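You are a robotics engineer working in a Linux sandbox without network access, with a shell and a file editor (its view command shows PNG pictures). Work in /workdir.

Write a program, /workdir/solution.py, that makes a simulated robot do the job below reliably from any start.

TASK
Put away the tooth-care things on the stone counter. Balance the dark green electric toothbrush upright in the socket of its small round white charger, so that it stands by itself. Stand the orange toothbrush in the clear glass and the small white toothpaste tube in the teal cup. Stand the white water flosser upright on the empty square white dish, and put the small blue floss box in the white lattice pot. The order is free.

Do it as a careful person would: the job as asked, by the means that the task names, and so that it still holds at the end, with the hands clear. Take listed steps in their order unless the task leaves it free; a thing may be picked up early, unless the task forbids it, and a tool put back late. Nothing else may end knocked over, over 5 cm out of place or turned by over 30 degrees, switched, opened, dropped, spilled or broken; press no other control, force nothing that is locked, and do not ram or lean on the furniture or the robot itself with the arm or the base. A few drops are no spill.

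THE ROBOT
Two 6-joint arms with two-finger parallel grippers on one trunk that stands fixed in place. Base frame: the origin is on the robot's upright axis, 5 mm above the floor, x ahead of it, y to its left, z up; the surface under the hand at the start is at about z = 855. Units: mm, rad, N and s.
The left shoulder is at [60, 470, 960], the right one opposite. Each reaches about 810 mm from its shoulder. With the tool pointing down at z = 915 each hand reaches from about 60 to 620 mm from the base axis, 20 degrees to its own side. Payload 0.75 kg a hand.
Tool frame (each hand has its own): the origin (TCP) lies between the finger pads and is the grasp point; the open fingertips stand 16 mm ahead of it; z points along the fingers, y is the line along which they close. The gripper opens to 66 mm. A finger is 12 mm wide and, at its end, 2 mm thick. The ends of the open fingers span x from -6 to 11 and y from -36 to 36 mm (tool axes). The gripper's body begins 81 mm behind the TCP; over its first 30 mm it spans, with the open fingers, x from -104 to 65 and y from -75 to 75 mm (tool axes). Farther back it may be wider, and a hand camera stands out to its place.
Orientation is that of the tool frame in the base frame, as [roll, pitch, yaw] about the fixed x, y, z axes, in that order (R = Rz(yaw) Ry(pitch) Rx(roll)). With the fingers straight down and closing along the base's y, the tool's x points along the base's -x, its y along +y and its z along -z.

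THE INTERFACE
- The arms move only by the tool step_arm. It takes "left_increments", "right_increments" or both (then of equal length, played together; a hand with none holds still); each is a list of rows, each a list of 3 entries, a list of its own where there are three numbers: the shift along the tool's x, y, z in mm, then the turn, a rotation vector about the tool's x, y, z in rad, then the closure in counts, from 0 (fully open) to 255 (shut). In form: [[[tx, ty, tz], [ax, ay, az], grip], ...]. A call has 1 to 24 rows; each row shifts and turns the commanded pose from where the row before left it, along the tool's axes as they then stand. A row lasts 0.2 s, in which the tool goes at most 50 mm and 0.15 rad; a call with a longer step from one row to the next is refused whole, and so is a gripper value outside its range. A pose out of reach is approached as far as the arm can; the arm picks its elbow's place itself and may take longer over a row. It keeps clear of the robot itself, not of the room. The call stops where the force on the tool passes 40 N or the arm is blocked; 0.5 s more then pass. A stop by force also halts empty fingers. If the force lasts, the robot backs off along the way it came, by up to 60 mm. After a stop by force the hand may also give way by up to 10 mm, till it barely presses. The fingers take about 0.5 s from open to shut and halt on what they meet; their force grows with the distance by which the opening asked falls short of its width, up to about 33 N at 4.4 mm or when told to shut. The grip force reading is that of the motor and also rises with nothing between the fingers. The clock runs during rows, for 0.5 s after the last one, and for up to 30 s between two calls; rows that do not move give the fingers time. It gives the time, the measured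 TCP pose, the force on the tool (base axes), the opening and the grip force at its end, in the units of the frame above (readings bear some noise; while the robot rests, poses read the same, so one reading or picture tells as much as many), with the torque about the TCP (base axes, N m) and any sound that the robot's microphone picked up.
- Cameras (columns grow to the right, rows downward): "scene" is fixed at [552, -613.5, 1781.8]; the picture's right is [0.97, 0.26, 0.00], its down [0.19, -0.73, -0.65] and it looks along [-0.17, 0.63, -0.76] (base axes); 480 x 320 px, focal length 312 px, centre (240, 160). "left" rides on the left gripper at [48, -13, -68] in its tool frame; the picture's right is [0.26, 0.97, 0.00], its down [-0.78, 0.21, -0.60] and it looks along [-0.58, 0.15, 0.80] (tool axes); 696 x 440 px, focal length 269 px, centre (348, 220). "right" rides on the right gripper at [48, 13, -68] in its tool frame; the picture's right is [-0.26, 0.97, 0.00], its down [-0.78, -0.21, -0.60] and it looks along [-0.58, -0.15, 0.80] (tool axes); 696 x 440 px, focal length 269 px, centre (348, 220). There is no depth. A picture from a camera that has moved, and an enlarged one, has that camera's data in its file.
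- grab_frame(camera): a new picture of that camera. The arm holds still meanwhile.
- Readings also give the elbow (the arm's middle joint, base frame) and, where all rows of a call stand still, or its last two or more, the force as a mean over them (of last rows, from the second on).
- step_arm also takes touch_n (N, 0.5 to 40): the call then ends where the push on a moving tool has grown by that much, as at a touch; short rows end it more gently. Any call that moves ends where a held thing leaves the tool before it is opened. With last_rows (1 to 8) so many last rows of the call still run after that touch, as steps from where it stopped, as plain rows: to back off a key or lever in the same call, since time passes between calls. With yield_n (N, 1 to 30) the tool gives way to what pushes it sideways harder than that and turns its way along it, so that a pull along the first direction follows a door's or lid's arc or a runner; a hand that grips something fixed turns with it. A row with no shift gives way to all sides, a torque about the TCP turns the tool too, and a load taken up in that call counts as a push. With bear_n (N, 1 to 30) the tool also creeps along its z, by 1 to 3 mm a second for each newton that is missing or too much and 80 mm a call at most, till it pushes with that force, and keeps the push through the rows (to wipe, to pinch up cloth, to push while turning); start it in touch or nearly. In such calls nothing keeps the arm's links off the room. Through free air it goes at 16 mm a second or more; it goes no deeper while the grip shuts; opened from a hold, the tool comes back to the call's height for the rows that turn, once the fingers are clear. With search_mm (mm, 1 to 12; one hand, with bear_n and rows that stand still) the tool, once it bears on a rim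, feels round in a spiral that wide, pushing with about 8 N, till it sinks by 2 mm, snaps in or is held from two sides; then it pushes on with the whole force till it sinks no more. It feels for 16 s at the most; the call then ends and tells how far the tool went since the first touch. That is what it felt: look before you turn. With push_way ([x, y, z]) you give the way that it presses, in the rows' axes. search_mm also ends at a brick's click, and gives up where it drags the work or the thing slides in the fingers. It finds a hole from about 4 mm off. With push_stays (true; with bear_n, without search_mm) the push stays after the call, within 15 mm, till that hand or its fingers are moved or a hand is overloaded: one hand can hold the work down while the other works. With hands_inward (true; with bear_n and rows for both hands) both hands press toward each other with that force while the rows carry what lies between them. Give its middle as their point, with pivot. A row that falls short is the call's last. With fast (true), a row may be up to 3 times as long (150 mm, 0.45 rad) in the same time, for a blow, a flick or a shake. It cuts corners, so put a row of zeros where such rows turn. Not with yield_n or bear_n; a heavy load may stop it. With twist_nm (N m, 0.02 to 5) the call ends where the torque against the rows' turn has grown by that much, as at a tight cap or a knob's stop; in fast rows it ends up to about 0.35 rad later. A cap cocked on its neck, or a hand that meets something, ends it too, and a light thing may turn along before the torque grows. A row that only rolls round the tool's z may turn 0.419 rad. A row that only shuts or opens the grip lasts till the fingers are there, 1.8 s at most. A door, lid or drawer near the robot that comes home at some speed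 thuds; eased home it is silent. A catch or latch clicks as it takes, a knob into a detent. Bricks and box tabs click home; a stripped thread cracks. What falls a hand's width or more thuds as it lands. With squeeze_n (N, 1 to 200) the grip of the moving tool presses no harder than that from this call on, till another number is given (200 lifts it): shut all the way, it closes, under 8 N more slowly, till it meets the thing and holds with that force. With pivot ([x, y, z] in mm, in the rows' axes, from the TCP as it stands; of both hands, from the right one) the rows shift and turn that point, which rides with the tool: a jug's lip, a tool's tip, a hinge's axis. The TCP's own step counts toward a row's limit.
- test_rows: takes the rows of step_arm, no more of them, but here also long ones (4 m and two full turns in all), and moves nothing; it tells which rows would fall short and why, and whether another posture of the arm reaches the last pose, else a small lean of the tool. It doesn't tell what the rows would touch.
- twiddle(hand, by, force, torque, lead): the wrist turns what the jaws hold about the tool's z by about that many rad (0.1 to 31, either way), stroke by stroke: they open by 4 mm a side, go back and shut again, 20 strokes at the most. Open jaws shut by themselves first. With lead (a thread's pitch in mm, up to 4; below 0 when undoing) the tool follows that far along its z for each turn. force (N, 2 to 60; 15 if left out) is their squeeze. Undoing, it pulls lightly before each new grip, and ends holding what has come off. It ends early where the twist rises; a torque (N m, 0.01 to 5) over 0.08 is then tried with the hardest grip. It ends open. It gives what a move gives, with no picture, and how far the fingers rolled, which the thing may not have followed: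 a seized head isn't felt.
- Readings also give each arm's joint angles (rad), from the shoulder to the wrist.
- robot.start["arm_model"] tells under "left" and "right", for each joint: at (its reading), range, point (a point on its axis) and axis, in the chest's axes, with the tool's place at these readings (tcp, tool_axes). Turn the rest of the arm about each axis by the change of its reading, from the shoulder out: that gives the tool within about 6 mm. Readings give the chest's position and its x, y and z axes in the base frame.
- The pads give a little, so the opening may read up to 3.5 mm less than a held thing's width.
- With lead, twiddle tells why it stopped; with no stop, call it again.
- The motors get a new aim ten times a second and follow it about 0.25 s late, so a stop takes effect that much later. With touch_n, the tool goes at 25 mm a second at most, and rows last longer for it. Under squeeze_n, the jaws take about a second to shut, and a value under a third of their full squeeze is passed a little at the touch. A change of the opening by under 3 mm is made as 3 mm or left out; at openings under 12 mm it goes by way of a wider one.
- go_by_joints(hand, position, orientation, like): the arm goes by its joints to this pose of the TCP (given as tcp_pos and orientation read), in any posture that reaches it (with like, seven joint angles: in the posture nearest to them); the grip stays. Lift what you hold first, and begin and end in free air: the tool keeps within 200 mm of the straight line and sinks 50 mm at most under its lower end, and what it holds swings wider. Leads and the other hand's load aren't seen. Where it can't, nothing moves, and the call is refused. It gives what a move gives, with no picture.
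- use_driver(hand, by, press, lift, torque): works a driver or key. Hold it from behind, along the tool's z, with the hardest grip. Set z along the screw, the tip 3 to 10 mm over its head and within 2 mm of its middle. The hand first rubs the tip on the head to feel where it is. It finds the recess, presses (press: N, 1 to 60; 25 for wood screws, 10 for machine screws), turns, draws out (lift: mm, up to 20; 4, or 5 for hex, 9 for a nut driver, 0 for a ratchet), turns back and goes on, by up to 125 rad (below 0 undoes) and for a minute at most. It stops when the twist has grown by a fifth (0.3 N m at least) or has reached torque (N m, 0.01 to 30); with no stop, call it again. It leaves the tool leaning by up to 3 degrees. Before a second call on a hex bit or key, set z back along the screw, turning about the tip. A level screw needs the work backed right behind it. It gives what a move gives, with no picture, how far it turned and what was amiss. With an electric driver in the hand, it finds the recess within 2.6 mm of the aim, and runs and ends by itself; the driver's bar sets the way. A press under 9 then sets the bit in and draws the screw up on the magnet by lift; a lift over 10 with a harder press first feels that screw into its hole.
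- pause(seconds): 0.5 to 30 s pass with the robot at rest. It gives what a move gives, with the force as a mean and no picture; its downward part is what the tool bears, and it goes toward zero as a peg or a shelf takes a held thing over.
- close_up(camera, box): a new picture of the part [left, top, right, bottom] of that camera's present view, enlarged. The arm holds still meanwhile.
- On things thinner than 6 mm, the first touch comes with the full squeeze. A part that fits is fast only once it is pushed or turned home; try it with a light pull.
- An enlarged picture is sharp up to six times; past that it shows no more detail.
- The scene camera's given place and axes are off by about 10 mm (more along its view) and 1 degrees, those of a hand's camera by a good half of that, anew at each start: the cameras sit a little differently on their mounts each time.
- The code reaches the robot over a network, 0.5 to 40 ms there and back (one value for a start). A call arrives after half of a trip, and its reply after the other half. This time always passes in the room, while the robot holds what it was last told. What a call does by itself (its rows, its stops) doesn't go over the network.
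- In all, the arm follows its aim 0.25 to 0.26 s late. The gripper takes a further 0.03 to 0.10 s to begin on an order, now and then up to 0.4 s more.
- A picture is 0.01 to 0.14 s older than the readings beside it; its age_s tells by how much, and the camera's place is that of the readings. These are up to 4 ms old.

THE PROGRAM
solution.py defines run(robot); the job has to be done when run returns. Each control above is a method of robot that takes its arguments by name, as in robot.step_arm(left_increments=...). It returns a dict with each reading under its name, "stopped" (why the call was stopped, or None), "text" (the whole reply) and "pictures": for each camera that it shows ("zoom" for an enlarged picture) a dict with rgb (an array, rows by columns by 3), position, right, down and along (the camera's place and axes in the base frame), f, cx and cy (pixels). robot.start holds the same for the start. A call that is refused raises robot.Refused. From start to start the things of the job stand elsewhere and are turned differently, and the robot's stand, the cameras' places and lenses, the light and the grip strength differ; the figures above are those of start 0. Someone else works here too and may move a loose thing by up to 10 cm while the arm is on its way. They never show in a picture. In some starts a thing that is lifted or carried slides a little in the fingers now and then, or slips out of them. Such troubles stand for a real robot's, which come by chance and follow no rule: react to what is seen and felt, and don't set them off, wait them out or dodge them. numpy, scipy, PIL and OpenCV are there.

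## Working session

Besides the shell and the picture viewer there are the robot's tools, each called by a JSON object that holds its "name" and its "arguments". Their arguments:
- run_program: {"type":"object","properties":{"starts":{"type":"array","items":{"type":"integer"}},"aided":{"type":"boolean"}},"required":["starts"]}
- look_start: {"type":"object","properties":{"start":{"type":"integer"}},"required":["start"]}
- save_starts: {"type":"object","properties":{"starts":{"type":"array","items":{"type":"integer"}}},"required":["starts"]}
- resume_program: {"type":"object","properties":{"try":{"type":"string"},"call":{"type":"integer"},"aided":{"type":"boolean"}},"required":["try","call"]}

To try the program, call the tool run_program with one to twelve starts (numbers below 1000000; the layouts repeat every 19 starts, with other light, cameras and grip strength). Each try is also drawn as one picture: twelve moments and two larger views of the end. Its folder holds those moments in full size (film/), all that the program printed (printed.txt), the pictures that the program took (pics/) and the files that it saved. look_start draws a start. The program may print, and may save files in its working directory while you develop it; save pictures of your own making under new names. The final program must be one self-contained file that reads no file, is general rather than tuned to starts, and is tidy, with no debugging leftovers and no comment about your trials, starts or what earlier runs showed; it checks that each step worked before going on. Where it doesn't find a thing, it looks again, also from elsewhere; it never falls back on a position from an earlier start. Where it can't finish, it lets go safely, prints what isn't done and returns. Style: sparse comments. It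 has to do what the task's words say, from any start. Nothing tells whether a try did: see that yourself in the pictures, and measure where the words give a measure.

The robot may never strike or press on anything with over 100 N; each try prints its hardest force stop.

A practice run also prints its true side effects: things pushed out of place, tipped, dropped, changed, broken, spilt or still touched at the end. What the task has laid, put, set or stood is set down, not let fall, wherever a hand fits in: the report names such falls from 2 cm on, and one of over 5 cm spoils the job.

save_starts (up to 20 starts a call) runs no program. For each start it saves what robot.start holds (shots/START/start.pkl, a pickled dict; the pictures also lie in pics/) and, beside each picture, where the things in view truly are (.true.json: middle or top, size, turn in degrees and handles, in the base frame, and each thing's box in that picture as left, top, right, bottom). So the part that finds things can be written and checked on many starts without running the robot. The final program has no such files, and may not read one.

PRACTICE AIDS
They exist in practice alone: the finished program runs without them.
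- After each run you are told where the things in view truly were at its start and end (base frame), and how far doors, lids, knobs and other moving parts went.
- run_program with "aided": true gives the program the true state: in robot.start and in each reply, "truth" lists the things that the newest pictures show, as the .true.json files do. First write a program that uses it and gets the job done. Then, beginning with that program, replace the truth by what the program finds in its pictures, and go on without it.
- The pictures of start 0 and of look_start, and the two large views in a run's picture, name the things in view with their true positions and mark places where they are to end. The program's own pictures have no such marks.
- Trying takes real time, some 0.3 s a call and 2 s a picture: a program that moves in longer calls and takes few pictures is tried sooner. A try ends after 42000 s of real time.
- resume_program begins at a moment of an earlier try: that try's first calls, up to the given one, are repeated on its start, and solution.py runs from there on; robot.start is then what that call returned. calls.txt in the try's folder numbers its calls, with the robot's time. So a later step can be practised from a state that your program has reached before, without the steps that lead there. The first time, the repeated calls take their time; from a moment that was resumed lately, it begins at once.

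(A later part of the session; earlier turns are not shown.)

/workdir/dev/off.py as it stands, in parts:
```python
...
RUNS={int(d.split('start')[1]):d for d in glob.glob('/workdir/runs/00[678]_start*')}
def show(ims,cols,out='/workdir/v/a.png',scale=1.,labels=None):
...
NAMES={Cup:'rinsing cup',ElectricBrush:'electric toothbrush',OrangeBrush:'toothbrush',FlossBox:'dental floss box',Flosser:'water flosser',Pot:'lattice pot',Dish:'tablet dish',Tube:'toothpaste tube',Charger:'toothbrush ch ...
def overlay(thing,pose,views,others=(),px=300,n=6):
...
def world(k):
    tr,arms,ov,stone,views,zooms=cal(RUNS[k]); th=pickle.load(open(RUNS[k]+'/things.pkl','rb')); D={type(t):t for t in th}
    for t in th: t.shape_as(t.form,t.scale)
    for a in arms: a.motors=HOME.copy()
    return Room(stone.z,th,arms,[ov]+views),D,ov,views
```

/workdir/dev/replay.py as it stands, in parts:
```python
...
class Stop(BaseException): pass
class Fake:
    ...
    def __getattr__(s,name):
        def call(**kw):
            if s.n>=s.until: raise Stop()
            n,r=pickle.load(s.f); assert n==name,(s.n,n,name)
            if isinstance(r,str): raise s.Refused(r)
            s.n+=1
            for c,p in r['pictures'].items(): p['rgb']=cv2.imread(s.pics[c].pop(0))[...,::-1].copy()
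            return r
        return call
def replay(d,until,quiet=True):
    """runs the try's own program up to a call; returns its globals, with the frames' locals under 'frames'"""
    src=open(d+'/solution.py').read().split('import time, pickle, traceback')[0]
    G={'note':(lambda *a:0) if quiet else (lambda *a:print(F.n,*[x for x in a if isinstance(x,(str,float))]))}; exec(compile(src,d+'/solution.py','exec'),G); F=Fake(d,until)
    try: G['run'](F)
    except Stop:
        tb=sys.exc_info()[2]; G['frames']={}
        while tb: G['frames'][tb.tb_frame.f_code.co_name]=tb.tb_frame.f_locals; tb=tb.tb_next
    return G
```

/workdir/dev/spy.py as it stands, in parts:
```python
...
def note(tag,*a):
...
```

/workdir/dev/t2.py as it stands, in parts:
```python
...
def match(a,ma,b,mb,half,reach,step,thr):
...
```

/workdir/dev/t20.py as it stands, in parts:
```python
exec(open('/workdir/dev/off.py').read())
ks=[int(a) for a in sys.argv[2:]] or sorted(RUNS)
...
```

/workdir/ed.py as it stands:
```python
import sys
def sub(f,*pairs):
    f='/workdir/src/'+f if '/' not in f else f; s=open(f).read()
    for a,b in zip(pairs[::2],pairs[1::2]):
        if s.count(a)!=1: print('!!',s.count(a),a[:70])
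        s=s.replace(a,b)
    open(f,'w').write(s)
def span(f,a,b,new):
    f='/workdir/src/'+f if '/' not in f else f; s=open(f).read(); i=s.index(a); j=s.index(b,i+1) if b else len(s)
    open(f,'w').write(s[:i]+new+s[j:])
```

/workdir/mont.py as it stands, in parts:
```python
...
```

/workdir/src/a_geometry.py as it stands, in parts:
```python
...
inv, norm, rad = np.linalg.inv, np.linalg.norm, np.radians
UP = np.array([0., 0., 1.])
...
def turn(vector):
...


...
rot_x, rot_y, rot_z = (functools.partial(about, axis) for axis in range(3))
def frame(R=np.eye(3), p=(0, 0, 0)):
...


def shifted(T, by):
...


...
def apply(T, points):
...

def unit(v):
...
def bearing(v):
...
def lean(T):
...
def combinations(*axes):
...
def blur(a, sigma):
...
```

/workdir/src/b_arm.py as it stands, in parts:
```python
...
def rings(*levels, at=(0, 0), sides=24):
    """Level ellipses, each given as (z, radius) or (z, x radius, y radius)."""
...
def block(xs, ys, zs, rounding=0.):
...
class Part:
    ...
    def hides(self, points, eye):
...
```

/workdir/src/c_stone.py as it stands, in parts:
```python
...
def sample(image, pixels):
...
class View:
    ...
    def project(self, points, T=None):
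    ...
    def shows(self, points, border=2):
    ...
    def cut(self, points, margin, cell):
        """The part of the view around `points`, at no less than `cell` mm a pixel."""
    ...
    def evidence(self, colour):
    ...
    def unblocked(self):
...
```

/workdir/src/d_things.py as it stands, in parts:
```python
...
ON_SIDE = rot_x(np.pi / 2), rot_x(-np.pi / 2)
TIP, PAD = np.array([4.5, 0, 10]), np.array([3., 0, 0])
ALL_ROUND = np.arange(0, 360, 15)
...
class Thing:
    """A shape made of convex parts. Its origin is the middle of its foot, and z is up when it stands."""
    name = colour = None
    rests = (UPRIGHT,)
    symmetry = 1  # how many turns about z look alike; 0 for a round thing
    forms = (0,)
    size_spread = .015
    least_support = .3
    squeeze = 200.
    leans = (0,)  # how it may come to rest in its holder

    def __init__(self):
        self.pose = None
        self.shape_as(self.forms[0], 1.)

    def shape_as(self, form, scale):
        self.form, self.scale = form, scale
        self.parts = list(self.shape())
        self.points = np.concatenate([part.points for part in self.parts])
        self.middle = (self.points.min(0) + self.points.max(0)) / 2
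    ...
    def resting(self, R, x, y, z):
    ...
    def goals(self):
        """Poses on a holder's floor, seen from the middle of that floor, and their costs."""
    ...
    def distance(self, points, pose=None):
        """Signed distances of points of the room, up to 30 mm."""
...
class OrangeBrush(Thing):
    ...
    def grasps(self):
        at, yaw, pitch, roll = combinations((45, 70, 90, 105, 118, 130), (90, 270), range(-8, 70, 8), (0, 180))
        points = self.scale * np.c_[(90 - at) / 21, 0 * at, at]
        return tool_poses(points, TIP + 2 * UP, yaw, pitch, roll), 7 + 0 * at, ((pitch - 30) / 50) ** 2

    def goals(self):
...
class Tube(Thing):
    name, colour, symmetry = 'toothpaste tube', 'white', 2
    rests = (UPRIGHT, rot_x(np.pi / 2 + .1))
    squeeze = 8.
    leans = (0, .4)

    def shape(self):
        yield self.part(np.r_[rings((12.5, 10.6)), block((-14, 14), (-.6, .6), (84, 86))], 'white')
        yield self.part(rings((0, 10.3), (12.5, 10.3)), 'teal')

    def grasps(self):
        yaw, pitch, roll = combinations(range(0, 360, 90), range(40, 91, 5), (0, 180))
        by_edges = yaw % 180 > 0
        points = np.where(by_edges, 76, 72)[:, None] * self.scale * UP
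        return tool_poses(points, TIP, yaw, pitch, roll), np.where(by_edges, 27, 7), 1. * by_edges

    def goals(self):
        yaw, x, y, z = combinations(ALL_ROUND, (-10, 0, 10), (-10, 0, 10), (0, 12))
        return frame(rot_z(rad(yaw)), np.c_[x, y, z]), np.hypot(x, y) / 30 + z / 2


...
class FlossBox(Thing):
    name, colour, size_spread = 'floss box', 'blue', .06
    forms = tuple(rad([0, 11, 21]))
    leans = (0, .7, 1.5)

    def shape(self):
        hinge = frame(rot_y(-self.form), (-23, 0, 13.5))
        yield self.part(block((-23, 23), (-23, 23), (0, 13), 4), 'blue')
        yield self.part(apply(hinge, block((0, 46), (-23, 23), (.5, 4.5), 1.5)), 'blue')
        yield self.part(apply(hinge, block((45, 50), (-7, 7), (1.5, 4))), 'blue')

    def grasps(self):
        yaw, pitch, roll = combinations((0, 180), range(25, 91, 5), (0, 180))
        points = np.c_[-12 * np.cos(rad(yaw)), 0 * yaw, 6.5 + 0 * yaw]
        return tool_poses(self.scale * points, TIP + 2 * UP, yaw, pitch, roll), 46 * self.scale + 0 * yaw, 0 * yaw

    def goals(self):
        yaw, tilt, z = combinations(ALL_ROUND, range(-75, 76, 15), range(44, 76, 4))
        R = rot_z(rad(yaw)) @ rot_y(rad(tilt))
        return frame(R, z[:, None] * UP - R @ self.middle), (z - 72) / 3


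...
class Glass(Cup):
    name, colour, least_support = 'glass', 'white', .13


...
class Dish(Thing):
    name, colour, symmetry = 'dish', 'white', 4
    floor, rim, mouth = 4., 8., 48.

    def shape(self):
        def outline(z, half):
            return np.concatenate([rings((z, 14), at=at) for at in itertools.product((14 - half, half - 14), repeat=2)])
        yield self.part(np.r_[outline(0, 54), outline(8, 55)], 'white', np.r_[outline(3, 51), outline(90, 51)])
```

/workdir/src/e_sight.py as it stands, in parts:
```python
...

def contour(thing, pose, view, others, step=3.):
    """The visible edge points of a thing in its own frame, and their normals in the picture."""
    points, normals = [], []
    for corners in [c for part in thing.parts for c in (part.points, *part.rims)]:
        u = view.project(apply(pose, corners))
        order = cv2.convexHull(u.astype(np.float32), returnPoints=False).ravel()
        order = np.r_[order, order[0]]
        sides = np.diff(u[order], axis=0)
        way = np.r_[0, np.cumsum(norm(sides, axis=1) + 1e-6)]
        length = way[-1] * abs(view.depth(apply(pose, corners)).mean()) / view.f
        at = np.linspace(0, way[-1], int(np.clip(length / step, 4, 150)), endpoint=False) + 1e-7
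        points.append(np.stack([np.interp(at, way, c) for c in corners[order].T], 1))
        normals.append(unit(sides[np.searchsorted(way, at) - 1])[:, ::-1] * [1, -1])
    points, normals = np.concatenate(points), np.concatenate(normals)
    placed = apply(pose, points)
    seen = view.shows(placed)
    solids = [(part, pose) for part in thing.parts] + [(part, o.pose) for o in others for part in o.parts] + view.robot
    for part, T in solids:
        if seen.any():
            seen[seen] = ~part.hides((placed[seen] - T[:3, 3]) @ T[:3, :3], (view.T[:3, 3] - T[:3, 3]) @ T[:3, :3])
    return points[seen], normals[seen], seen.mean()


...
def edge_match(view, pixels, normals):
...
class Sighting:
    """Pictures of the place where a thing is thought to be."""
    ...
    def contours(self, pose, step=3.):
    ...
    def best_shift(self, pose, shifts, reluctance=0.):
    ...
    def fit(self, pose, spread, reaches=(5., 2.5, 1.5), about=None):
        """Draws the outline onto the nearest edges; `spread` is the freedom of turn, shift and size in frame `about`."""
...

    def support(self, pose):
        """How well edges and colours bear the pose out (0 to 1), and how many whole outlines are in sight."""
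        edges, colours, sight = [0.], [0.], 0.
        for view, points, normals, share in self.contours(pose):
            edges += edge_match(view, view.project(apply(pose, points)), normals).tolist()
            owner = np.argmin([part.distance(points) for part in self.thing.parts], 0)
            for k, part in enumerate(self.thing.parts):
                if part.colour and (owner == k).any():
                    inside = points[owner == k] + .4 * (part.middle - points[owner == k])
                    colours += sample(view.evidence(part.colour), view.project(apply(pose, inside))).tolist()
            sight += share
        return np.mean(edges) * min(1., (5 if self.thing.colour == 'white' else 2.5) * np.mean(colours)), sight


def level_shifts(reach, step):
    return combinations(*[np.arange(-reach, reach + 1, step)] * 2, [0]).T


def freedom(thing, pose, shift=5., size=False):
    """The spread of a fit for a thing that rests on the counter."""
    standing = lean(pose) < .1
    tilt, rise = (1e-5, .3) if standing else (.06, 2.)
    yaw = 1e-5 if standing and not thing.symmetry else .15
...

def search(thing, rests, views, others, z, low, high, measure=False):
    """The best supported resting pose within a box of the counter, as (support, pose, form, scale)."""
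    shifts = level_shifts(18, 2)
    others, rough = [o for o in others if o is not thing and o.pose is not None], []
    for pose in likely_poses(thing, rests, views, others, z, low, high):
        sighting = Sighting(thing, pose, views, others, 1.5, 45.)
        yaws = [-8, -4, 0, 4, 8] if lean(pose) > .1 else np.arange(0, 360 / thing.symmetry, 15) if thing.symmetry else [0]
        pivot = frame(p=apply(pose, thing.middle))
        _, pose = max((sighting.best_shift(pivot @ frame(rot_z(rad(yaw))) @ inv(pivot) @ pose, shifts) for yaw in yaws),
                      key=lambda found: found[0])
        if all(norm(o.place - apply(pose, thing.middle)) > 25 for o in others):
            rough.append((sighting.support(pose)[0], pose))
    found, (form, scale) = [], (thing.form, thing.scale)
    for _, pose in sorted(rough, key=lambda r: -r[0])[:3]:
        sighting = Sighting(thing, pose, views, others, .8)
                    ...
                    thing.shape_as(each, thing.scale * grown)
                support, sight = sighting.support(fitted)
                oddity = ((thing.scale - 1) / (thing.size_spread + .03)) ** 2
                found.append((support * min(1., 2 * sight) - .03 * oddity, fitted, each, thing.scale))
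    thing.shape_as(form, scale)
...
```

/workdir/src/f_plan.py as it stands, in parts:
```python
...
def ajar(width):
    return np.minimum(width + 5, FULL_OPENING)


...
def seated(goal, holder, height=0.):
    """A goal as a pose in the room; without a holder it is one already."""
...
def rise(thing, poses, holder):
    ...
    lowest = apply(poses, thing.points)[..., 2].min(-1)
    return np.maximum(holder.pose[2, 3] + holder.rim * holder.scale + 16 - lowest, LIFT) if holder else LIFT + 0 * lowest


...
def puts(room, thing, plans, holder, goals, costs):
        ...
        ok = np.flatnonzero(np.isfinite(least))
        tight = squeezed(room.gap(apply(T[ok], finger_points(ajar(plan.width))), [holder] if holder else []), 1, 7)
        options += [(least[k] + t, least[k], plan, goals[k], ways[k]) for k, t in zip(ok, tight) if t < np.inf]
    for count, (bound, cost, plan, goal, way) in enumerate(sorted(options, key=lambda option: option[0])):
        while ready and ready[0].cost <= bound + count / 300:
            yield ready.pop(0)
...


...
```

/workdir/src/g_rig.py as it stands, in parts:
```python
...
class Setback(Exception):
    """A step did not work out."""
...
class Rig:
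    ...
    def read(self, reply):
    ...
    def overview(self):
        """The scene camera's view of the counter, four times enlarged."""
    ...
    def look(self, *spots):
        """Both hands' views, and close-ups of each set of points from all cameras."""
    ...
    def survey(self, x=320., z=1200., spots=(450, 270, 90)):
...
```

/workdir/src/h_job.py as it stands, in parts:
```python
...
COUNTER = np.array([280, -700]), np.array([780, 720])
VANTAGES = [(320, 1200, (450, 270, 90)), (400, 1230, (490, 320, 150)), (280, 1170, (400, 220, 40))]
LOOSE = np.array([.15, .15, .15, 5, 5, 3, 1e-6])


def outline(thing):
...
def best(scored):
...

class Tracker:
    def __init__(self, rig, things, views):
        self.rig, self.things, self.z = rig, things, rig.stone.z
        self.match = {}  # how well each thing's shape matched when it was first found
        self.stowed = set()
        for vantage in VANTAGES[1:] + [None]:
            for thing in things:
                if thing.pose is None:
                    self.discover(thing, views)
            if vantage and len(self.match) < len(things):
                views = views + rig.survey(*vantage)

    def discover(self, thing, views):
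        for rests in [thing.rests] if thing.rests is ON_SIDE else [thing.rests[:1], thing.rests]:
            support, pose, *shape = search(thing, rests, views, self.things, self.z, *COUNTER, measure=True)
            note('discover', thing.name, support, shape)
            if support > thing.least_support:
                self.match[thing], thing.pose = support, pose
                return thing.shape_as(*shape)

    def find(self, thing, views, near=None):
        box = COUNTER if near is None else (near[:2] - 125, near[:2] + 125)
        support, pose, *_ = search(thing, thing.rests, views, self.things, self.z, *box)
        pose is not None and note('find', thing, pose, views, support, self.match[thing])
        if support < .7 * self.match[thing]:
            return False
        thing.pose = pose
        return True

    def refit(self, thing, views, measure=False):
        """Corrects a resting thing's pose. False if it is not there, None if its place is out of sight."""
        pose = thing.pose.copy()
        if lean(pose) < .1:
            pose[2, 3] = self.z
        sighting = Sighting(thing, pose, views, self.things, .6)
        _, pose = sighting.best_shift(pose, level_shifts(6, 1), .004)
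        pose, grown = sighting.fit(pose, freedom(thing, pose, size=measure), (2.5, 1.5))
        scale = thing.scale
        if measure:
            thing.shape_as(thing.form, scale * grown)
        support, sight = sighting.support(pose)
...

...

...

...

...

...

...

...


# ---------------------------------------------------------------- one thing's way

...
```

```bash
cd /workdir && python3 - <<'E'
from ed import *
sub('dev/replay.py',"def replay(d,until,quiet=True):","def replay(d,until,quiet=True,patch=''):","F=Fake(d,until)","F=G['F']=Fake(d,until); exec(patch,G)","            n,r=pickle.load(s.f); assert n==name,(s.n,n,name)","""            try: n,r=pickle.load(s.f)
            except EOFError: raise Stop()
            if n!=name: print('diverged',s.n,n,name); raise Stop()""")
E
cat > dev/t24.py <<'E'
import sys; sys.path.insert(0,'/workdir/dev'); from replay import *
cv2.setNumThreads(1)
P='''
rng=np.random.default_rng(0)
def edges_only(S,pose): return np.mean([0.]+[x for v,p,n,_ in S.contours(pose) for x in edge_match(v,v.project(apply(pose,p)),n)])
_r=Tracker.refit
def inside(self,views):
    T={type(t):t for t in self.things}
    for a,h,z in((Tube,Cup,88),(FlossBox,Pot,20)):
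        hd=T[h]; d=level_shifts(40,2); d=apply(hd.pose,d[norm(d,axis=1)<hd.mouth-3]+z*UP)
        for v in views:
            if v.shows(d).all():
                free=sample(v.unblocked(),v.project(d))*~hd.parts[0].hides(apply(inv(hd.pose),d),apply(inv(hd.pose),v.T[:3,3]))
                c=v.cut(d,10,.5)
                print('IN',F.n,a.__name__,v.arm and v.arm.name,'el %.2f dist %d free %.2f share %.3f'%(unit(v.T[:3,3]-d[0])[2],norm(v.T[:3,3]-d[0]),free.mean(),(sample(c.evidence(T[a].colour),c.project(d))*free).mean()),flush=True)
def refit(self,thing,views,measure=False):
    r=_r(self,thing,views,measure); o=[]
    for k in range(2):
        pose=shifted(thing.pose,k*rng.uniform(12,50)*rot_z(rng.uniform(0,7))[0]); S=Sighting(thing,pose,views,self.things,.6)
        _,pose=S.best_shift(pose,level_shifts(6,1),.004); pose,_=S.fit(pose,freedom(thing,pose),(2.5,1.5)); o+=[edges_only(S,pose),*S.support(pose)]
    print('RF',F.n,type(thing).__name__,*np.round(o,2),flush=True)
    if type(thing) is Cup and len(views)>2: inside(self,views)
    return r
Tracker.refit=refit
_i=Tracker.in_holder
def ih(self,t,h,views):
    if type(t) in(Tube,FlossBox): print('AFTER',F.n,t.name); inside(self,views)
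    return _i(self,t,h,views)
Tracker.in_holder=ih
'''
for k in [19,20,23,27,31,21][int(sys.argv[1])::2]:
    sys.stdout=open('/tmp/t24_%d.txt'%k,'w'); replay('/workdir/runs/013_start%d'%k,900,patch=P)
E
cat par.sh; (./par.sh dev/t24.py > /tmp/t24.log 2>&1 &)
```

```text
#!/bin/bash
export OMP_NUM_THREADS=1 OPENBLAS_NUM_THREADS=1; f=$1; shift
(python3 $f 0 "$@" > /tmp/o0 2>&1 & python3 $f 1 "$@" > /tmp/o1 2>&1; wait); sort -s -n -k1,1 /tmp/o0 /tmp/o1
```

```bash
cd /workdir && python3 - <<'E'
from ed import *
span('d_things.py',"        at, yaw, pitch, roll = combinations((45, 70","        points = self.scale * np.c_[(90","""        down = np.degrees(bearing(-self.pose[2]))
        at, yaw, pitch, roll = combinations((25, 45, 70, 90, 105, 118, 130), (down - 8, down, down + 8), range(-32, 70, 8),
                                            (0, 180))
""")
sub('d_things.py',"(-10, 0, 10), (-10, 0, 10), (0, 12))","(-10, 0, 10), (-10, 0, 10), (0, 7, 14))","range(-75, 76, 15), range(44, 76, 4))","range(-90, 91, 15), range(56, 82, 3))")
sub('f_plan.py',"holder.rim * holder.scale + 16 - lowest","holder.rim * holder.scale + 22 - lowest","np.minimum(width + 5, FULL","np.minimum(width + 4.5, FULL",
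"[holder] if holder else []), 1, 7)\n        options += [(least[k] + t, least[k], plan, goals[k], ways[k])","[holder] if holder else []), 3.5, 7)\n        options += [(least[k] + t, plan, goals[k], ways[k])",
"for count, (bound, cost, plan, goal, way) in","for count, (cost, plan, goal, way) in","ready[0].cost <= bound + count","ready[0].cost <= cost + count")
E
sleep 420; cat /tmp/o0 /tmp/o1; wc -l /tmp/t24_*
```

```text
Traceback (most recent call last):
  File "/workdir/dev/t24.py", line 32, in <module>
    sys.stdout=open('/tmp/t24_%d.txt'%k,'w'); replay('/workdir/runs/013_start%d'%k,900,patch=P)
                                              ~~~~~~^^^^^^^^^^^^^^^^^^^^^^^^^^^^^^^^^^^^^^^^^^^
  File "/workdir/dev/replay.py", line 26, in replay
    try: G['run'](F)
         ~~~~~~~~^^^
  File "/workdir/runs/013_start20/solution.py", line 1849, in run
    stowed = put_away(Rig(robot), things, holders)
  File "/workdir/runs/013_start20/solution.py", line 1832, in put_away
    transfer.carry_out()
    ~~~~~~~~~~~~~~~~~~^^
  File "/workdir/runs/013_start20/solution.py", line 1759, in carry_out
    if self.reach():
       ~~~~~~~~~~^^
  File "/workdir/runs/013_start20/solution.py", line 1637, in reach
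    if self.tracker.review():
       ~~~~~~~~~~~~~~~~~~~^^
  File "/workdir/runs/013_start20/solution.py", line 1566, in review
    if self.refit(thing, views) is False:
       ~~~~~~~~~~^^^^^^^^^^^^^^
  File "<string>", line 20, in refit
  File "<string>", line 8, in inside
  File "/workdir/runs/013_start20/solution.py", line 70, in apply
    return np.asarray(points, float) @ T[..., :3, :3].swapaxes(-1, -2) + (T[:3, 3] if T.ndim == 2 else T[..., None, :3, 3])
                                       ~^^^^^^^^^^^^^
TypeError: 'NoneType' object is not subscriptable
  296 /tmp/t24_19.txt
  203 /tmp/t24_20.txt
  297 /tmp/t24_23.txt
    0 /tmp/t24_31.txt
  796 total
```

```bash
cd /workdir && sleep 100; python3 - <<'E'
import glob,numpy as np,collections
D=collections.defaultdict(list)
for f in sorted(glob.glob('/tmp/t24_*.txt')):
    after=set(); o=collections.defaultdict(list)
    for l in open(f):
        w=l.split()
        if w[0]=='RF': D[w[2]].append([float(x) for x in w[3:]])
        if w[0]=='AFTER': after.add('Tube' if 'tube' in l else 'FlossBox')
        if w[0]=='IN' and float(w[9])>.5 and float(w[5])>.55: o[w[2],w[2] in after].append((float(w[11]),w[3][0]+w[5][1:]))
    for k in sorted(o):
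        v=sorted(set(o[k])); print(f[9:11],k,len(v),*['%.3f:%s'%x for x in (v[:9]+v[-1:] if k[1] else v[-3:])])
np.set_printoptions(precision=2,linewidth=200)
for k,a in D.items():
    a=np.array(a); p=a[a[:,2]>.35]; n=a[a[:,5]>.35]
    print(k,len(p),'edges pos',np.sort(p[:,0])[[0,1,2,3,len(p)//2]],'neg',np.sort(n[:,3])[[len(n)//2,-3,-2,-1]],'sup pos',np.sort(p[:,1])[[0,1,2,3,len(p)//2]],'neg',np.sort(n[:,4])[-3:])
E
```

```text
19 ('FlossBox', False) 6 0.000:l.65 0.000:l.71 0.000:l.78
19 ('FlossBox', True) 20 0.000:N.90 0.000:l.65 0.000:l.66 0.000:l.71 0.000:l.77 0.000:l.82 0.055:l.63 0.060:l.71 0.084:l.56 0.371:l.97
19 ('Tube', False) 8 0.058:N.84 0.064:N.84 0.072:l.62
19 ('Tube', True) 16 0.002:N.84 0.003:N.84 0.004:N.84 0.008:l.62 0.008:l.63 0.011:l.63 0.012:l.73 0.012:l.74 0.015:l.63 0.166:l.67
20 ('FlossBox', False) 5 0.000:l.75 0.000:l.76 0.000:l.77
20 ('FlossBox', True) 10 0.000:N.86 0.000:l.57 0.000:l.67 0.000:l.69 0.000:l.79 0.000:r.56 0.085:N.86 0.323:l.75 0.826:l.87 1.000:l.76
20 ('Tube', False) 7 0.002:l.70 0.005:l.66 0.021:N.75
20 ('Tube', True) 10 0.000:N.75 0.000:l.82 0.000:r.57 0.041:r.58 0.061:r.57 0.065:l.70 0.107:l.61 0.148:l.81 0.199:l.67 0.230:l.61
23 ('FlossBox', False) 7 0.000:l.74 0.000:l.83 0.000:l.84
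23 ('FlossBox', True) 24 0.135:l.74 0.137:l.62 0.137:l.74 0.138:l.62 0.141:l.67 0.142:l.74 0.143:l.62 0.144:l.67 0.144:l.74 0.290:l.83
23 ('Tube', False) 4 0.003:N.66 0.069:l.94 0.342:N.66
23 ('Tube', True) 18 0.001:l.57 0.003:l.62 0.003:l.63 0.004:l.80 0.005:l.71 0.006:l.80 0.009:l.67 0.011:l.67 0.016:l.58 0.186:N.66
31 ('FlossBox', False) 1 0.000:N.66
31 ('FlossBox', True) 19 0.161:N.66 0.172:l.73 0.173:l.73 0.178:l.72 0.179:l.72 0.189:l.76 0.191:l.75 0.194:l.76 0.249:N.66 0.643:l.97
31 ('Tube', False) 12 0.017:N.70 0.130:N.70 0.308:N.70
31 ('Tube', True) 6 0.035:l.59 0.063:r.57 0.068:N.70 0.076:N.70 0.099:l.69 0.132:r.67 0.132:r.67
Cup 50 edges pos [0.53 0.55 0.55 0.56 0.85] neg [0.08 0.59 0.65 0.86] sup pos [0.53 0.55 0.55 0.56 0.85] neg [0.59 0.65 0.86]
ElectricBrush 12 edges pos [0.74 0.83 0.85 0.86 0.88] neg [0.27 0.36 0.37 0.48] sup pos [0.74 0.83 0.85 0.86 0.88] neg [0.36 0.37 0.48]
OrangeBrush 28 edges pos [0.53 0.74 0.78 0.79 0.82] neg [0.14 0.58 0.62 0.69] sup pos [0.53 0.71 0.74 0.78 0.81] neg [0.58 0.62 0.69]
FlossBox 29 edges pos [0.01 0.04 0.08 0.18 0.84] neg [0.11 0.29 0.34 0.41] sup pos [0.   0.   0.03 0.12 0.84] neg [0.29 0.34 0.41]
Flosser 29 edges pos [0.71 0.72 0.72 0.74 0.78] neg [0.1  0.21 0.29 0.63] sup pos [0.31 0.71 0.72 0.72 0.78] neg [0.21 0.29 0.63]
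Pot 47 edges pos [0.04 0.05 0.06 0.71 0.79] neg [0.07 0.32 0.36 0.52] sup pos [0.03 0.03 0.05 0.6  0.79] neg [0.3  0.36 0.52]
Dish 41 edges pos [0.73 0.78 0.79 0.79 0.88] neg [0.23 0.78 0.78 0.8 ] sup pos [0.73 0.78 0.79 0.79 0.88] neg [0.78 0.78 0.8 ]
Tube 23 edges pos [0.63 0.72 0.75 0.75 0.83] neg [0.14 0.29 0.54 0.56] sup pos [0.63 0.72 0.75 0.75 0.83] neg [0.29 0.54 0.56]
Charger 46 edges pos [0.55 0.63 0.66 0.68 0.77] neg [0.05 0.31 0.36 0.37] sup pos [0.55 0.63 0.66 0.68 0.77] neg [0.31 0.36 0.37]
Glass 50 edges pos [0.46 0.5  0.54 0.55 0.62] neg [0.04 0.3  0.32 0.49] sup pos [0.41 0.46 0.5  0.54 0.62] neg [0.28 0.32 0.49]
```

```bash
cd /workdir && pkill -f t24.py; fs=""; for s in 19 20 23 27 31; do for n in $(grep " in #[0-9]* toothpaste" runs/013_start$s/log.txt | sed 's/.* in #\([0-9]*\).*/\1/' | sed -n '1p;$p'); do fs="$fs runs/013_start$s/fits/$(printf %03d $n)_in.png"; done; done; python3 mont.py v/a.png 2 0.85 $fs
```

```text
(no output)
```

View /workdir/v/a.png

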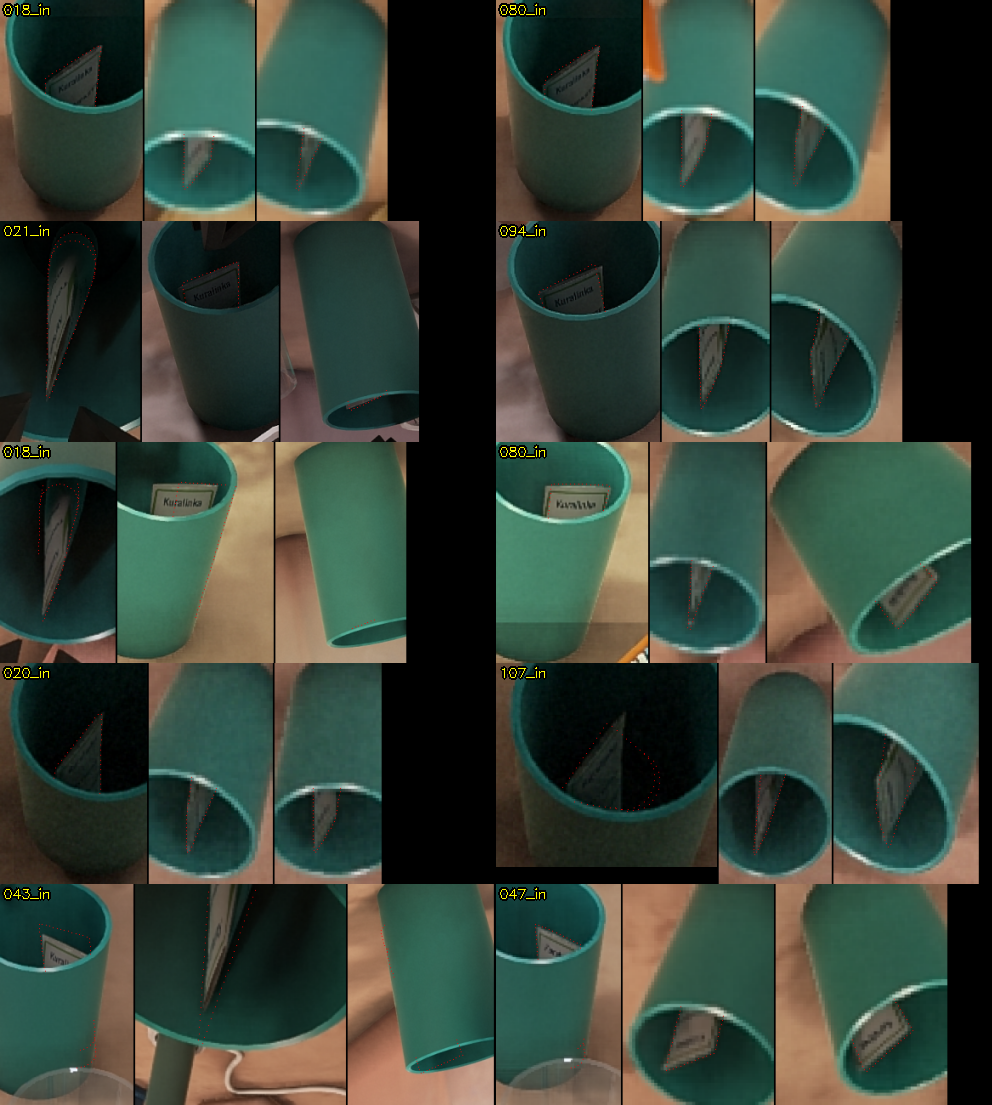

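```bash
cd /workdir && python3 - <<'E'
from ed import *
sub('e_sight.py',"def contour(thing, pose, view, others, step=3.):",'''def in_sight(points, view, solids):
    seen = view.shows(points)
    for part, T in solids + view.robot:
        if seen.any():
            seen[seen] = ~part.hides((points[seen] - T[:3, 3]) @ T[:3, :3], (view.T[:3, 3] - T[:3, 3]) @ T[:3, :3])
    return seen


def solids_of(things):
    return [(part, thing.pose) for thing in things if thing.pose is not None for part in thing.parts]


def contour(thing, pose, view, others, step=3.):''')
span('e_sight.py',"    placed = apply(pose, points)\n    seen = view.shows(placed)","    return points[seen], normals[seen]","""    seen = in_sight(apply(pose, points), view, [(part, pose) for part in thing.parts] + solids_of(others))
""")
span('e_sight.py',"    def support(self, pose):","def level_shifts",'''    def support(self, pose):
        """How well the edges bear the pose out (0 to 1), and how many whole outlines are in sight."""
        edges, sight = [0.], 0.
        for view, points, normals, share in self.contours(pose):
            edges += edge_match(view, view.project(apply(pose, points)), normals).tolist()
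            sight += share
        return np.mean(edges), sight

    def likeness(self, pose):
        """The support, lessened where the colours are wrong or little is in sight."""
        colours = [0.]
        for view, points, _, _ in self.contours(pose):
            owner = np.argmin([part.distance(points) for part in self.thing.parts], 0)
            for k, part in enumerate(self.thing.parts):
                if part.colour and (owner == k).any():
                    inside = points[owner == k] + .4 * (part.middle - points[owner == k])
                    colours += sample(view.evidence(part.colour), view.project(apply(pose, inside))).tolist()
        support, sight = self.support(pose)
        return support * min(1., 2 * sight) * min(1., (5 if self.thing.colour == 'white' else 2.5) * np.mean(colours))


''')
sub('e_sight.py',"rough.append((sighting.support(pose)[0], pose))","rough.append((sighting.likeness(pose), pose))","""                support, sight = sighting.support(fitted)
""","","(support * min(1., 2 * sight) - .03 * oddity,","(sighting.likeness(fitted) - .03 * oddity,","The best supported resting pose within a box of the counter, as (support, pose, form, scale).","The likeliest resting pose within a box of the counter, as (likeness, pose, form, scale).")
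sub('d_things.py',"least_support = .3","least_likeness = .3","name, colour, least_support = 'glass'","name, colour, least_likeness = 'glass'",
"    leans = (0,)  # how it may come to rest in its holder\n","    leans = (0,)  # how it may come to rest in its holder\n    shows_at = None  # for a thing that its holder hides, the height at which to look for it\n",
"    squeeze = 8.\n    leans = (0, .4)\n","    squeeze, shows_at = 8., 98.\n","    leans = (0, .7, 1.5)\n","    shows_at = 20.\n",
"""        yield self.part(rings((0, 10.3), (12.5, 10.3)), 'teal')
""","""        yield self.part(rings((0, 10.3), (12.5, 10.3)), 'teal')

    def covers(self, view, points):
        red, green, _ = sample(blur(view.rgb, 1.), view.project(points)).T
        return red - (np.median((red + 1) / (green + 2)) + .15) * green > 3
""","""        yield self.part(apply(hinge, block((45, 50), (-7, 7), (1.5, 4))), 'blue')
""","""        yield self.part(apply(hinge, block((45, 50), (-7, 7), (1.5, 4))), 'blue')

    def covers(self, view, points):
        return sample(view.evidence(self.colour), view.project(points))
""")
E
cat > dev/t25.py <<'E'
exec(open('/workdir/dev/off.py').read())
ks=[int(a) for a in sys.argv[2:]] or sorted(RUNS)
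for k in ks[int(sys.argv[1])::2]:
    room,D,ov,views=world(k); s=''; t0=time.time()
    for C in (ElectricBrush,OrangeBrush,FlossBox,Flosser,Tube,Cup,Pot,Dish,Charger,Glass):
        t=D[C]; twin=copy.copy(t)
        sc,pose,*_=search(t,t.rests,[ov]+views[-8:],room.things+[twin],room.z,*COUNTER)
        s+=' %s %d'%(C.__name__[:3]+C.__name__[-1],100*sc)+(' at%s'%apply(pose,t.middle).round() if sc>.45 else '')
    print(k,'t%d'%(time.time()-t0),s,flush=True)
E
./par.sh dev/t25.py
```

```text
19 t28  Eleh 14 Orah 19 Flox 51 at[492. 661. 864.] Flor 14 Tube 38 Cupp 1 Pott 17 Dish 38 Char 28 Glas 16
20 t22  Eleh 19 Orah 57 at[481. -20. 865.] Flox 52 at[410. 537. 870.] Flor 19 Tube 41 Cupp 22 Pott 23 Dish 43 Char 30 Glas 24
21 t25  Eleh 9 Orah 27 Flox 49 at[427. 484. 863.] Flor 23 Tube 47 at[ 661. -292.  860.] Cupp 12 Pott 26 Dish 40 Char 47 at[ 659. -334.  870.] Glas 25
22 t25  Eleh 23 Orah 10 Flox 36 Flor 24 Tube 42 Cupp 4 Pott 14 Dish 78 at[ 663. -673.  864.] Char 24 Glas 17
23 t22  Eleh 43 Orah 20 Flox 51 at[ 644. -118.  873.] Flor 20 Tube 40 Cupp 0 Pott 17 Dish 29 Char 33 Glas 15
24 t23  Eleh 24 Orah 18 Flox 47 at[ 633. -270.  877.] Flor 15 Tube 38 Cupp 19 Pott 21 Dish 38 Char 20 Glas 18
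25 t23  Eleh 12 Orah 18 Flox 51 at[390. 543. 866.] Flor 18 Tube 34 Cupp 19 Pott 14 Dish 41 Char 33 Glas 13
26 t23  Eleh 37 Orah 54 at[395. -35. 859.] Flox 39 Flor 19 Tube 25 Cupp 2 Pott 14 Dish 27 Char 10 Glas 14
27 t27  Eleh 24 Orah 9 Flox 40 Flor 20 Tube 37 Cupp 14 Pott 16 Dish 49 at[ 731. -505.  864.] Char 28 Glas 21
28 t24  Eleh 23 Orah 13 Flox 42 Flor 22 Tube 45 at[ 633. -412.  859.] Cupp -1 Pott 16 Dish 45 at[ 585. -651.  857.] Char 21 Glas 14
29 t24  Eleh 20 Orah 17 Flox 45 at[ 658. -348.  883.] Flor 30 Tube 52 at[ 722. -498.  877.] Cupp 3 Pott 16 Dish 38 Char 18 Glas 26
30 t23  Eleh 22 Orah 42 Flox 46 at[677. -96. 869.] Flor 21 Tube 42 Cupp 24 Pott 21 Dish 70 at[ 702. -246.  863.] Char 24 Glas 27
31 t24  Eleh 14 Orah 12 Flox 45 at[ 774. -285.  876.] Flor 15 Tube 36 Cupp 32 Pott 28 Dish 29 Char 21 Glas 18
32 t24  Eleh 39 Orah 51 at[ 386. -142.  865.] Flox 36 Flor 27 Tube 41 Cupp 24 Pott 27 Dish 41 Char 37 Glas 29
33 t26  Eleh 14 Orah 18 Flox 41 Flor 16 Tube 30 Cupp 26 Pott 15 Dish 63 at[ 790. -666.  867.] Char 35 Glas 17
34 t22  Eleh 29 Orah 51 at[423. -26. 864.] Flox 33 Flor 19 Tube 41 Cupp 22 Pott 23 Dish 40 Char 31 Glas 16
35 t25  Eleh 38 Orah 14 Flox 51 at[649. -40. 876.] Flor 27 Tube 47 at[ 723. -184.  872.] Cupp 4 Pott 26 Dish 43 Char 13 Glas 11
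36 t24  Eleh 21 Orah 48 at[411. -24. 854.] Flox 47 at[ 613. -126.  867.] Flor 26 Tube 45 at[ 716. -361.  857.] Cupp 0 Pott 16 Dish 56 at[ 683. -506.  855.] Char 24 Glas 20
37 t25  Eleh 26 Orah 10 Flox 43 Flor 28 Tube 39 Cupp 58 at[ 683. -324.  910.] Pott 48 at[ 699. -304.  904.] Dish 39 Char 20 Glas 15
```

```bash
cd /workdir && cat > /tmp/a.py <<'E'
exec(open('/workdir/dev/off.py').read())
ims=[]
for k,C in((22,Dish),(30,Dish),(33,Dish),(36,Dish),(37,Cup),(32,Glass)):
    room,D,ov,views=world(k); t=D[C]; twin=copy.copy(t); V=[ov]+views[-8:]
    sc,pose,*_=search(t,t.rests,V,room.things+[twin],room.z,*COUNTER)
    print(k,sc,search(t,t.rests,V,room.things,room.z,*COUNTER)[0])
    ims+=overlay(t,pose,V,px=200,n=2)+overlay(t,t.pose,V,px=200,n=1)
show(ims,6)
for C in NAMES:
    P=np.array([pickle.load(open(RUNS[k]+'/things.pkl','rb'))[list(NAMES).index(C)].place for k in RUNS]); print(C.__name__,P.min(0).round(),P.max(0).round())
E
python3 /tmp/a.py
```

```text
22 0.7826463704782965 0.9429193821611801
30 0.7049011462517726 0.9313863379610622
33 0.6314065345430845 0.9371799635308777
36 0.5662085314368387 0.9581435587953216
37 0.589449031466399 0.9284696995539384
32 0.2952791642169614 0.5808916521049359
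Cup [460. -21. 900.] [625. 479. 919.]
ElectricBrush [ 468. -222.  959.] [580. 272. 980.]
OrangeBrush [ 371. -212.  855.] [483. 273. 875.]
FlossBox [344. 111. 861.] [521. 457. 884.]
Flosser [ 344. -526.  968.] [565.  55. 988.]
Pot [440. 165. 890.] [629. 603. 913.]
Dish [ 450. -362.  856.] [583. 153. 875.]
Tube [328. -36. 894.] [533. 556. 913.]
Charger [ 595. -161.  865.] [695. 343. 885.]
Glass [ 423. -144.  900.] [598. 348. 920.]
```

View /workdir/v/a.png

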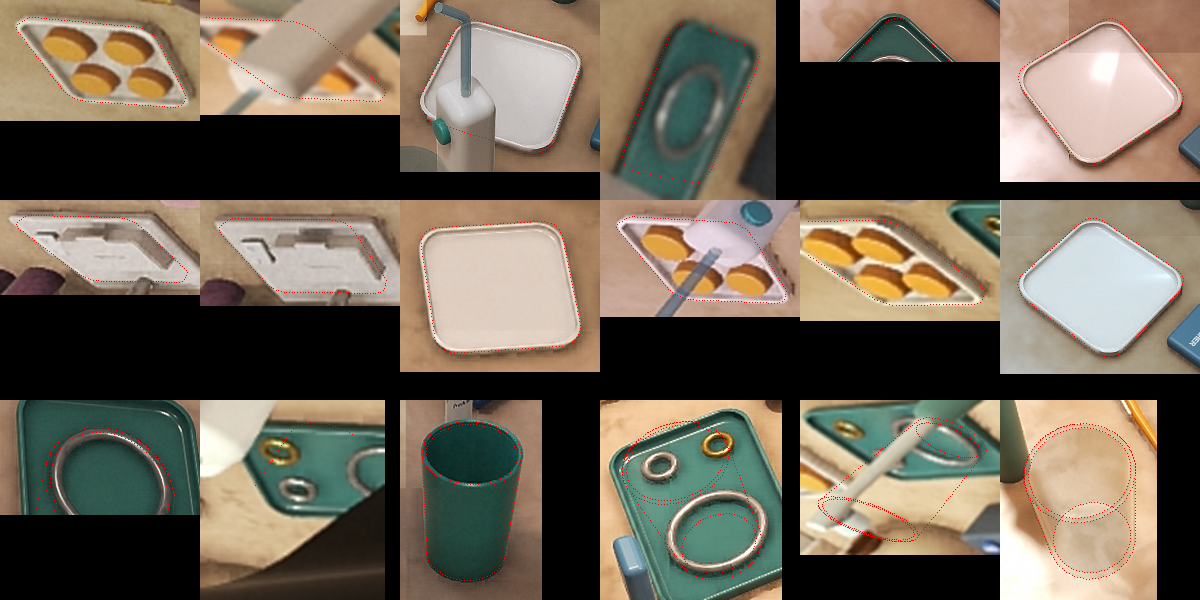

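```bash
cd /workdir && python3 - <<'E'
from ed import *
span('e_sight.py',"    def likeness(self, pose):","def level_shifts",'''    def likeness(self, pose):
        """The support, lessened where little is in sight, the colours are wrong or a bare face is covered."""
        thing, colours, covered = self.thing, [0.], [0.]
        for view, points, _, _ in self.contours(pose):
            owner = np.argmin([part.distance(points) for part in thing.parts], 0)
            for k, part in enumerate(thing.parts):
                if part.colour and (owner == k).any():
                    inside = points[owner == k] + .4 * (part.middle - points[owner == k])
                    colours += sample(view.evidence(part.colour), view.project(apply(pose, inside))).tolist()
            if thing.bare is not None:
                face = apply(pose, thing.bare)
                rough = sample(view.edges, view.project(face))[:, 2] > 4e-3
                covered += rough[in_sight(face, view, solids_of(self.others))].tolist()
        support, sight = self.support(pose)
        shares = 2 * sight, (5 if thing.colour == 'white' else 2.5) * np.mean(colours), 1.1 - 2 * np.mean(covered)
        return support * np.clip(shares, 0, 1).prod()


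''')
sub('e_sight.py',"def search(thing, rests, views, others, z, low, high, measure=False):","def search(thing, rests, views, others, z, low, high, measure=False, mistaken=None):",
"""            rough.append((sighting.likeness(pose), pose))
""","""            likeness = sighting.likeness(pose)
            if not (mistaken and mistaken(thing, pose, likeness)):
                rough.append((likeness, pose))
""")
sub('d_things.py',"    least_likeness = .3\n","    least_likeness = .3\n    bare = None  # points of a face on which nothing lies\n","    floor, rim, mouth = 4., 8., 48.\n","    floor, rim, mouth = 4., 8., 48.\n    bare = combinations(range(-36, 37, 4), range(-36, 37, 4), [4]).T\n")
span('h_job.py',"class Tracker:","# ---------------------------------------------------------------- one thing's way",'''class Tracker:
    def __init__(self, rig, things, views):
        self.rig, self.things, self.z = rig, things, rig.stone.z
        self.match = {}  # how well each thing's shape matched when it was first found
        self.stowed = set()
        for vantage in VANTAGES[1:] + [None]:
            for thing in things:
                if thing.pose is None:
                    self.discover(thing, views)
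            if vantage and len(self.match) < len(things):
                views = views + rig.survey(*vantage)
        self.first_views, self.first_places = views, {thing: thing.place for thing in self.match}

    def discover(self, thing, views):
        for rests in [thing.rests] if thing.rests is ON_SIDE else [thing.rests[:1], thing.rests]:
            likeness, pose, *shape = search(thing, rests, views, self.things, self.z, *COUNTER, measure=True)
            note('discover', thing.name, likeness, *shape)
            if likeness > thing.least_likeness:
                self.match[thing], thing.pose = likeness, pose
                return thing.shape_as(*shape)

    def mistaken(self, thing, pose, likeness):
        """Whether what looks like the thing was there already while the thing stood elsewhere."""
        if norm(apply(pose, thing.middle) - self.first_places[thing]) < thing.radius:
            return False
        sighting = Sighting(thing, pose, self.first_views, [], 1.5, 45.)
        return sighting.likeness(sighting.best_shift(pose, level_shifts(3, 1))[1]) > .7 * likeness

    def find(self, thing, views, near=None, least=.65):
        box = COUNTER if near is None else (near[:2] - 125, near[:2] + 125)
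        likeness, pose, *_ = search(thing, thing.rests, views, self.things, self.z, *box, mistaken=self.mistaken)
        pose is not None and note('find', thing, pose, views, likeness, self.match[thing])
        if likeness < least * self.match[thing]:
            return False
        thing.pose = pose
        return True

    def refit(self, thing, views, measure=False):
        """Corrects a resting thing's pose. Returns how well it fits (about 1 at best), or None if it is out of sight."""
        pose, scale = thing.pose.copy(), thing.scale
        if lean(pose) < .1:
            pose = frame(turn(np.cross(pose[:3, 2], UP)) @ pose[:3, :3], np.r_[pose[:2, 3], self.z])
        sighting = Sighting(thing, pose, views, self.things, .6)
        _, pose = sighting.best_shift(pose, level_shifts(8, 1), .004)
        pose, grown = sighting.fit(pose, freedom(thing, pose, size=measure), (2.5, 1.5))
        if measure:
            thing.shape_as(thing.form, scale * grown)
        support, sight = sighting.support(pose)
        fit = support / self.match[thing] if sight > .35 else None
        (measure or support < .7 * self.match[thing]) and note('refit', thing, pose, views, support, sight, thing.scale)
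        if fit and fit > FAIR_FIT:
            thing.pose = pose
        elif measure:
            thing.shape_as(thing.form, scale)
        return fit

    def refit_held(self, arm, thing, views):
        """Follows a thing that may have slid or swung between the pads."""
        sighting = Sighting(thing, thing.pose, views, self.things, .6, 45.)
        pads = arm.pose @ frame(p=(PAD + TIP) / 2)
        slides = level_shifts(24, 2)[:, [0, 2, 1]] @ pads[:3, :3].T
        for swings in range(-10, 11, 5), range(-60, 61, 5):
            guesses = []
            for swing in rad(swings):
                score, pose = sighting.best_shift(pads @ frame(rot_y(swing)) @ inv(pads) @ thing.pose, slides, .003)
                guesses.append((score - .15 * abs(swing), pose))
            pose, _ = sighting.fit(best(guesses)[1], np.array([.04, .15, .05, 3, 1, 3, 1e-6]), (4., 2.5, 1.5), pads)
            support, sight = sighting.support(pose)
            if support > .75 * self.match[thing]:
                break
        note('held', thing, pose, views, support, sight)
        if sight > .6:
            if support < .35 * self.match[thing]:
                raise Setback('it is not seen in the fingers')
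            thing.pose = pose

    def shows_through_mouth(self, thing, holder, views):
        disc = level_shifts(40, 2)
        points = apply(holder.pose, disc[norm(disc, axis=1) < holder.mouth - 6] + thing.shows_at * UP)
        shares = []
        for view in views:
            seen = in_sight(points, view, solids_of(other for other in self.things if other is not thing))
            if seen.mean() > .6 and unit(view.T[:3, 3] - points[0])[2] > .5:
                shares.append(thing.covers(view.cut(points, 5, .7), points[seen]).mean())
        note('mouth', thing.name, *shares)
        return bool(max(shares) > .035) if shares else None

    def in_holder(self, thing, holder, views):
        """Whether the thing is seen on the holder's floor; None if no camera sees into it."""
        if thing.shows_at:
            return self.shows_through_mouth(thing, holder, views)
        floor = seated(np.eye(4), holder)
        sighting = Sighting(thing, floor, views, self.things, .8, 70., 5)

        def guesses():
            if thing.pose is not None:
                yield thing.pose
            for tilt in thing.leans:
                yaws = ALL_ROUND[::6] if tilt and thing.symmetry else [0]
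                poses = [thing.resting(rot_z(rad(toward)) @ rot_y(tilt) @ rot_z(rad(yaw)), *floor[:3, 3])
                         for toward in (ALL_ROUND if thing.symmetry else [0]) for yaw in yaws]
                yield best(sighting.best_shift(pose, level_shifts(27, 3)) for pose in poses)[1]

        for pose in guesses():
            pose, _ = sighting.fit(pose, LOOSE, (7., 4., 2.5, 1.5))
            support, sight = sighting.support(pose)
            points = apply(inv(floor) @ pose, thing.points)
            foot = points[points[:, 2] < points[:, 2].min() + 4].mean(0)
            note('in', thing, pose, views, support, sight, foot)
            if (support > .6 * self.match[thing] and sight > .25 and norm(foot[:2]) < holder.mouth
                    and points[:, 2].min() < holder.rim / 5 + 2 and lean(pose) < max(thing.leans) + .15):
                thing.pose = pose
                return True
        return False

    def stow(self, thing):
        self.stowed.add(thing)
        if thing.shows_at:
            thing.pose = None

    def review(self, *but):
        """Looks whether all that stands on the counter is still in its place; returns the things that are not."""
        views, moved = [self.rig.overview()] + self.rig.look()[0], []
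        for thing in self.things:
            if thing.pose is not None and thing not in but and thing not in self.stowed:
                before = thing.place
                fit = self.refit(thing, views)
                if fit is not None and fit < .85:
                    self.find(thing, views, before, max(fit + .05, FAIR_FIT))
                if norm(thing.place - before) > 5:
                    moved.append(thing)
        note('review', [t.name for t in moved])
        return moved

    def recount(self, holders):
        """Looks over the whole counter from above, and from elsewhere while anything is missing."""
        views, missing = [self.rig.overview()], sorted(self.match, key=lambda thing: thing in holders)
        for vantage in VANTAGES:
            views += self.rig.survey(*vantage)
            missing = [thing for thing in missing if not self.place_of(thing, holders.get(thing), views)]
            if not missing:
                break
        for thing in missing:
            thing.pose = None
        note('recount', [t.name for t in missing])

    def place_of(self, thing, holder, views):
        fit = 0.
        if thing.pose is not None and thing not in self.stowed and outline(thing)[:, 2].min() < self.z + 3:
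            fit = self.refit(thing, views) or 0.
        if fit > .85:
            return True
        if holder and holder.pose is not None:
            inside = self.in_holder(thing, holder, views)
            if inside or (inside is None and thing in self.stowed):
                self.stow(thing)
                return True
        self.stowed.discard(thing)
        return self.find(thing, views, least=max(fit + .05, FAIR_FIT)) or fit > FAIR_FIT


''')
sub('h_job.py',"LOOSE = np.array([.15, .15, .15, 5, 5, 3, 1e-6])\n","LOOSE = np.array([.15, .15, .15, 5, 5, 3, 1e-6])\nFAIR_FIT = .55\n","def find(self, thing, views, near=None, least=.65):","def find(self, thing, views, near=None, least=FAIR_FIT):")
E
python3 /tmp/a.py | head -6
```

```text
22 0.3068884859337609 0.9429193821611801
30 0.2762628617201556 0.9313863379610622
33 0.319730330432087 0.9371799635308777
36 0.46692958637881327 0.9581435587953216
37 0.589449031466399 0.9284696995539384
32 0.2952791642169614 0.5808916521049359
```

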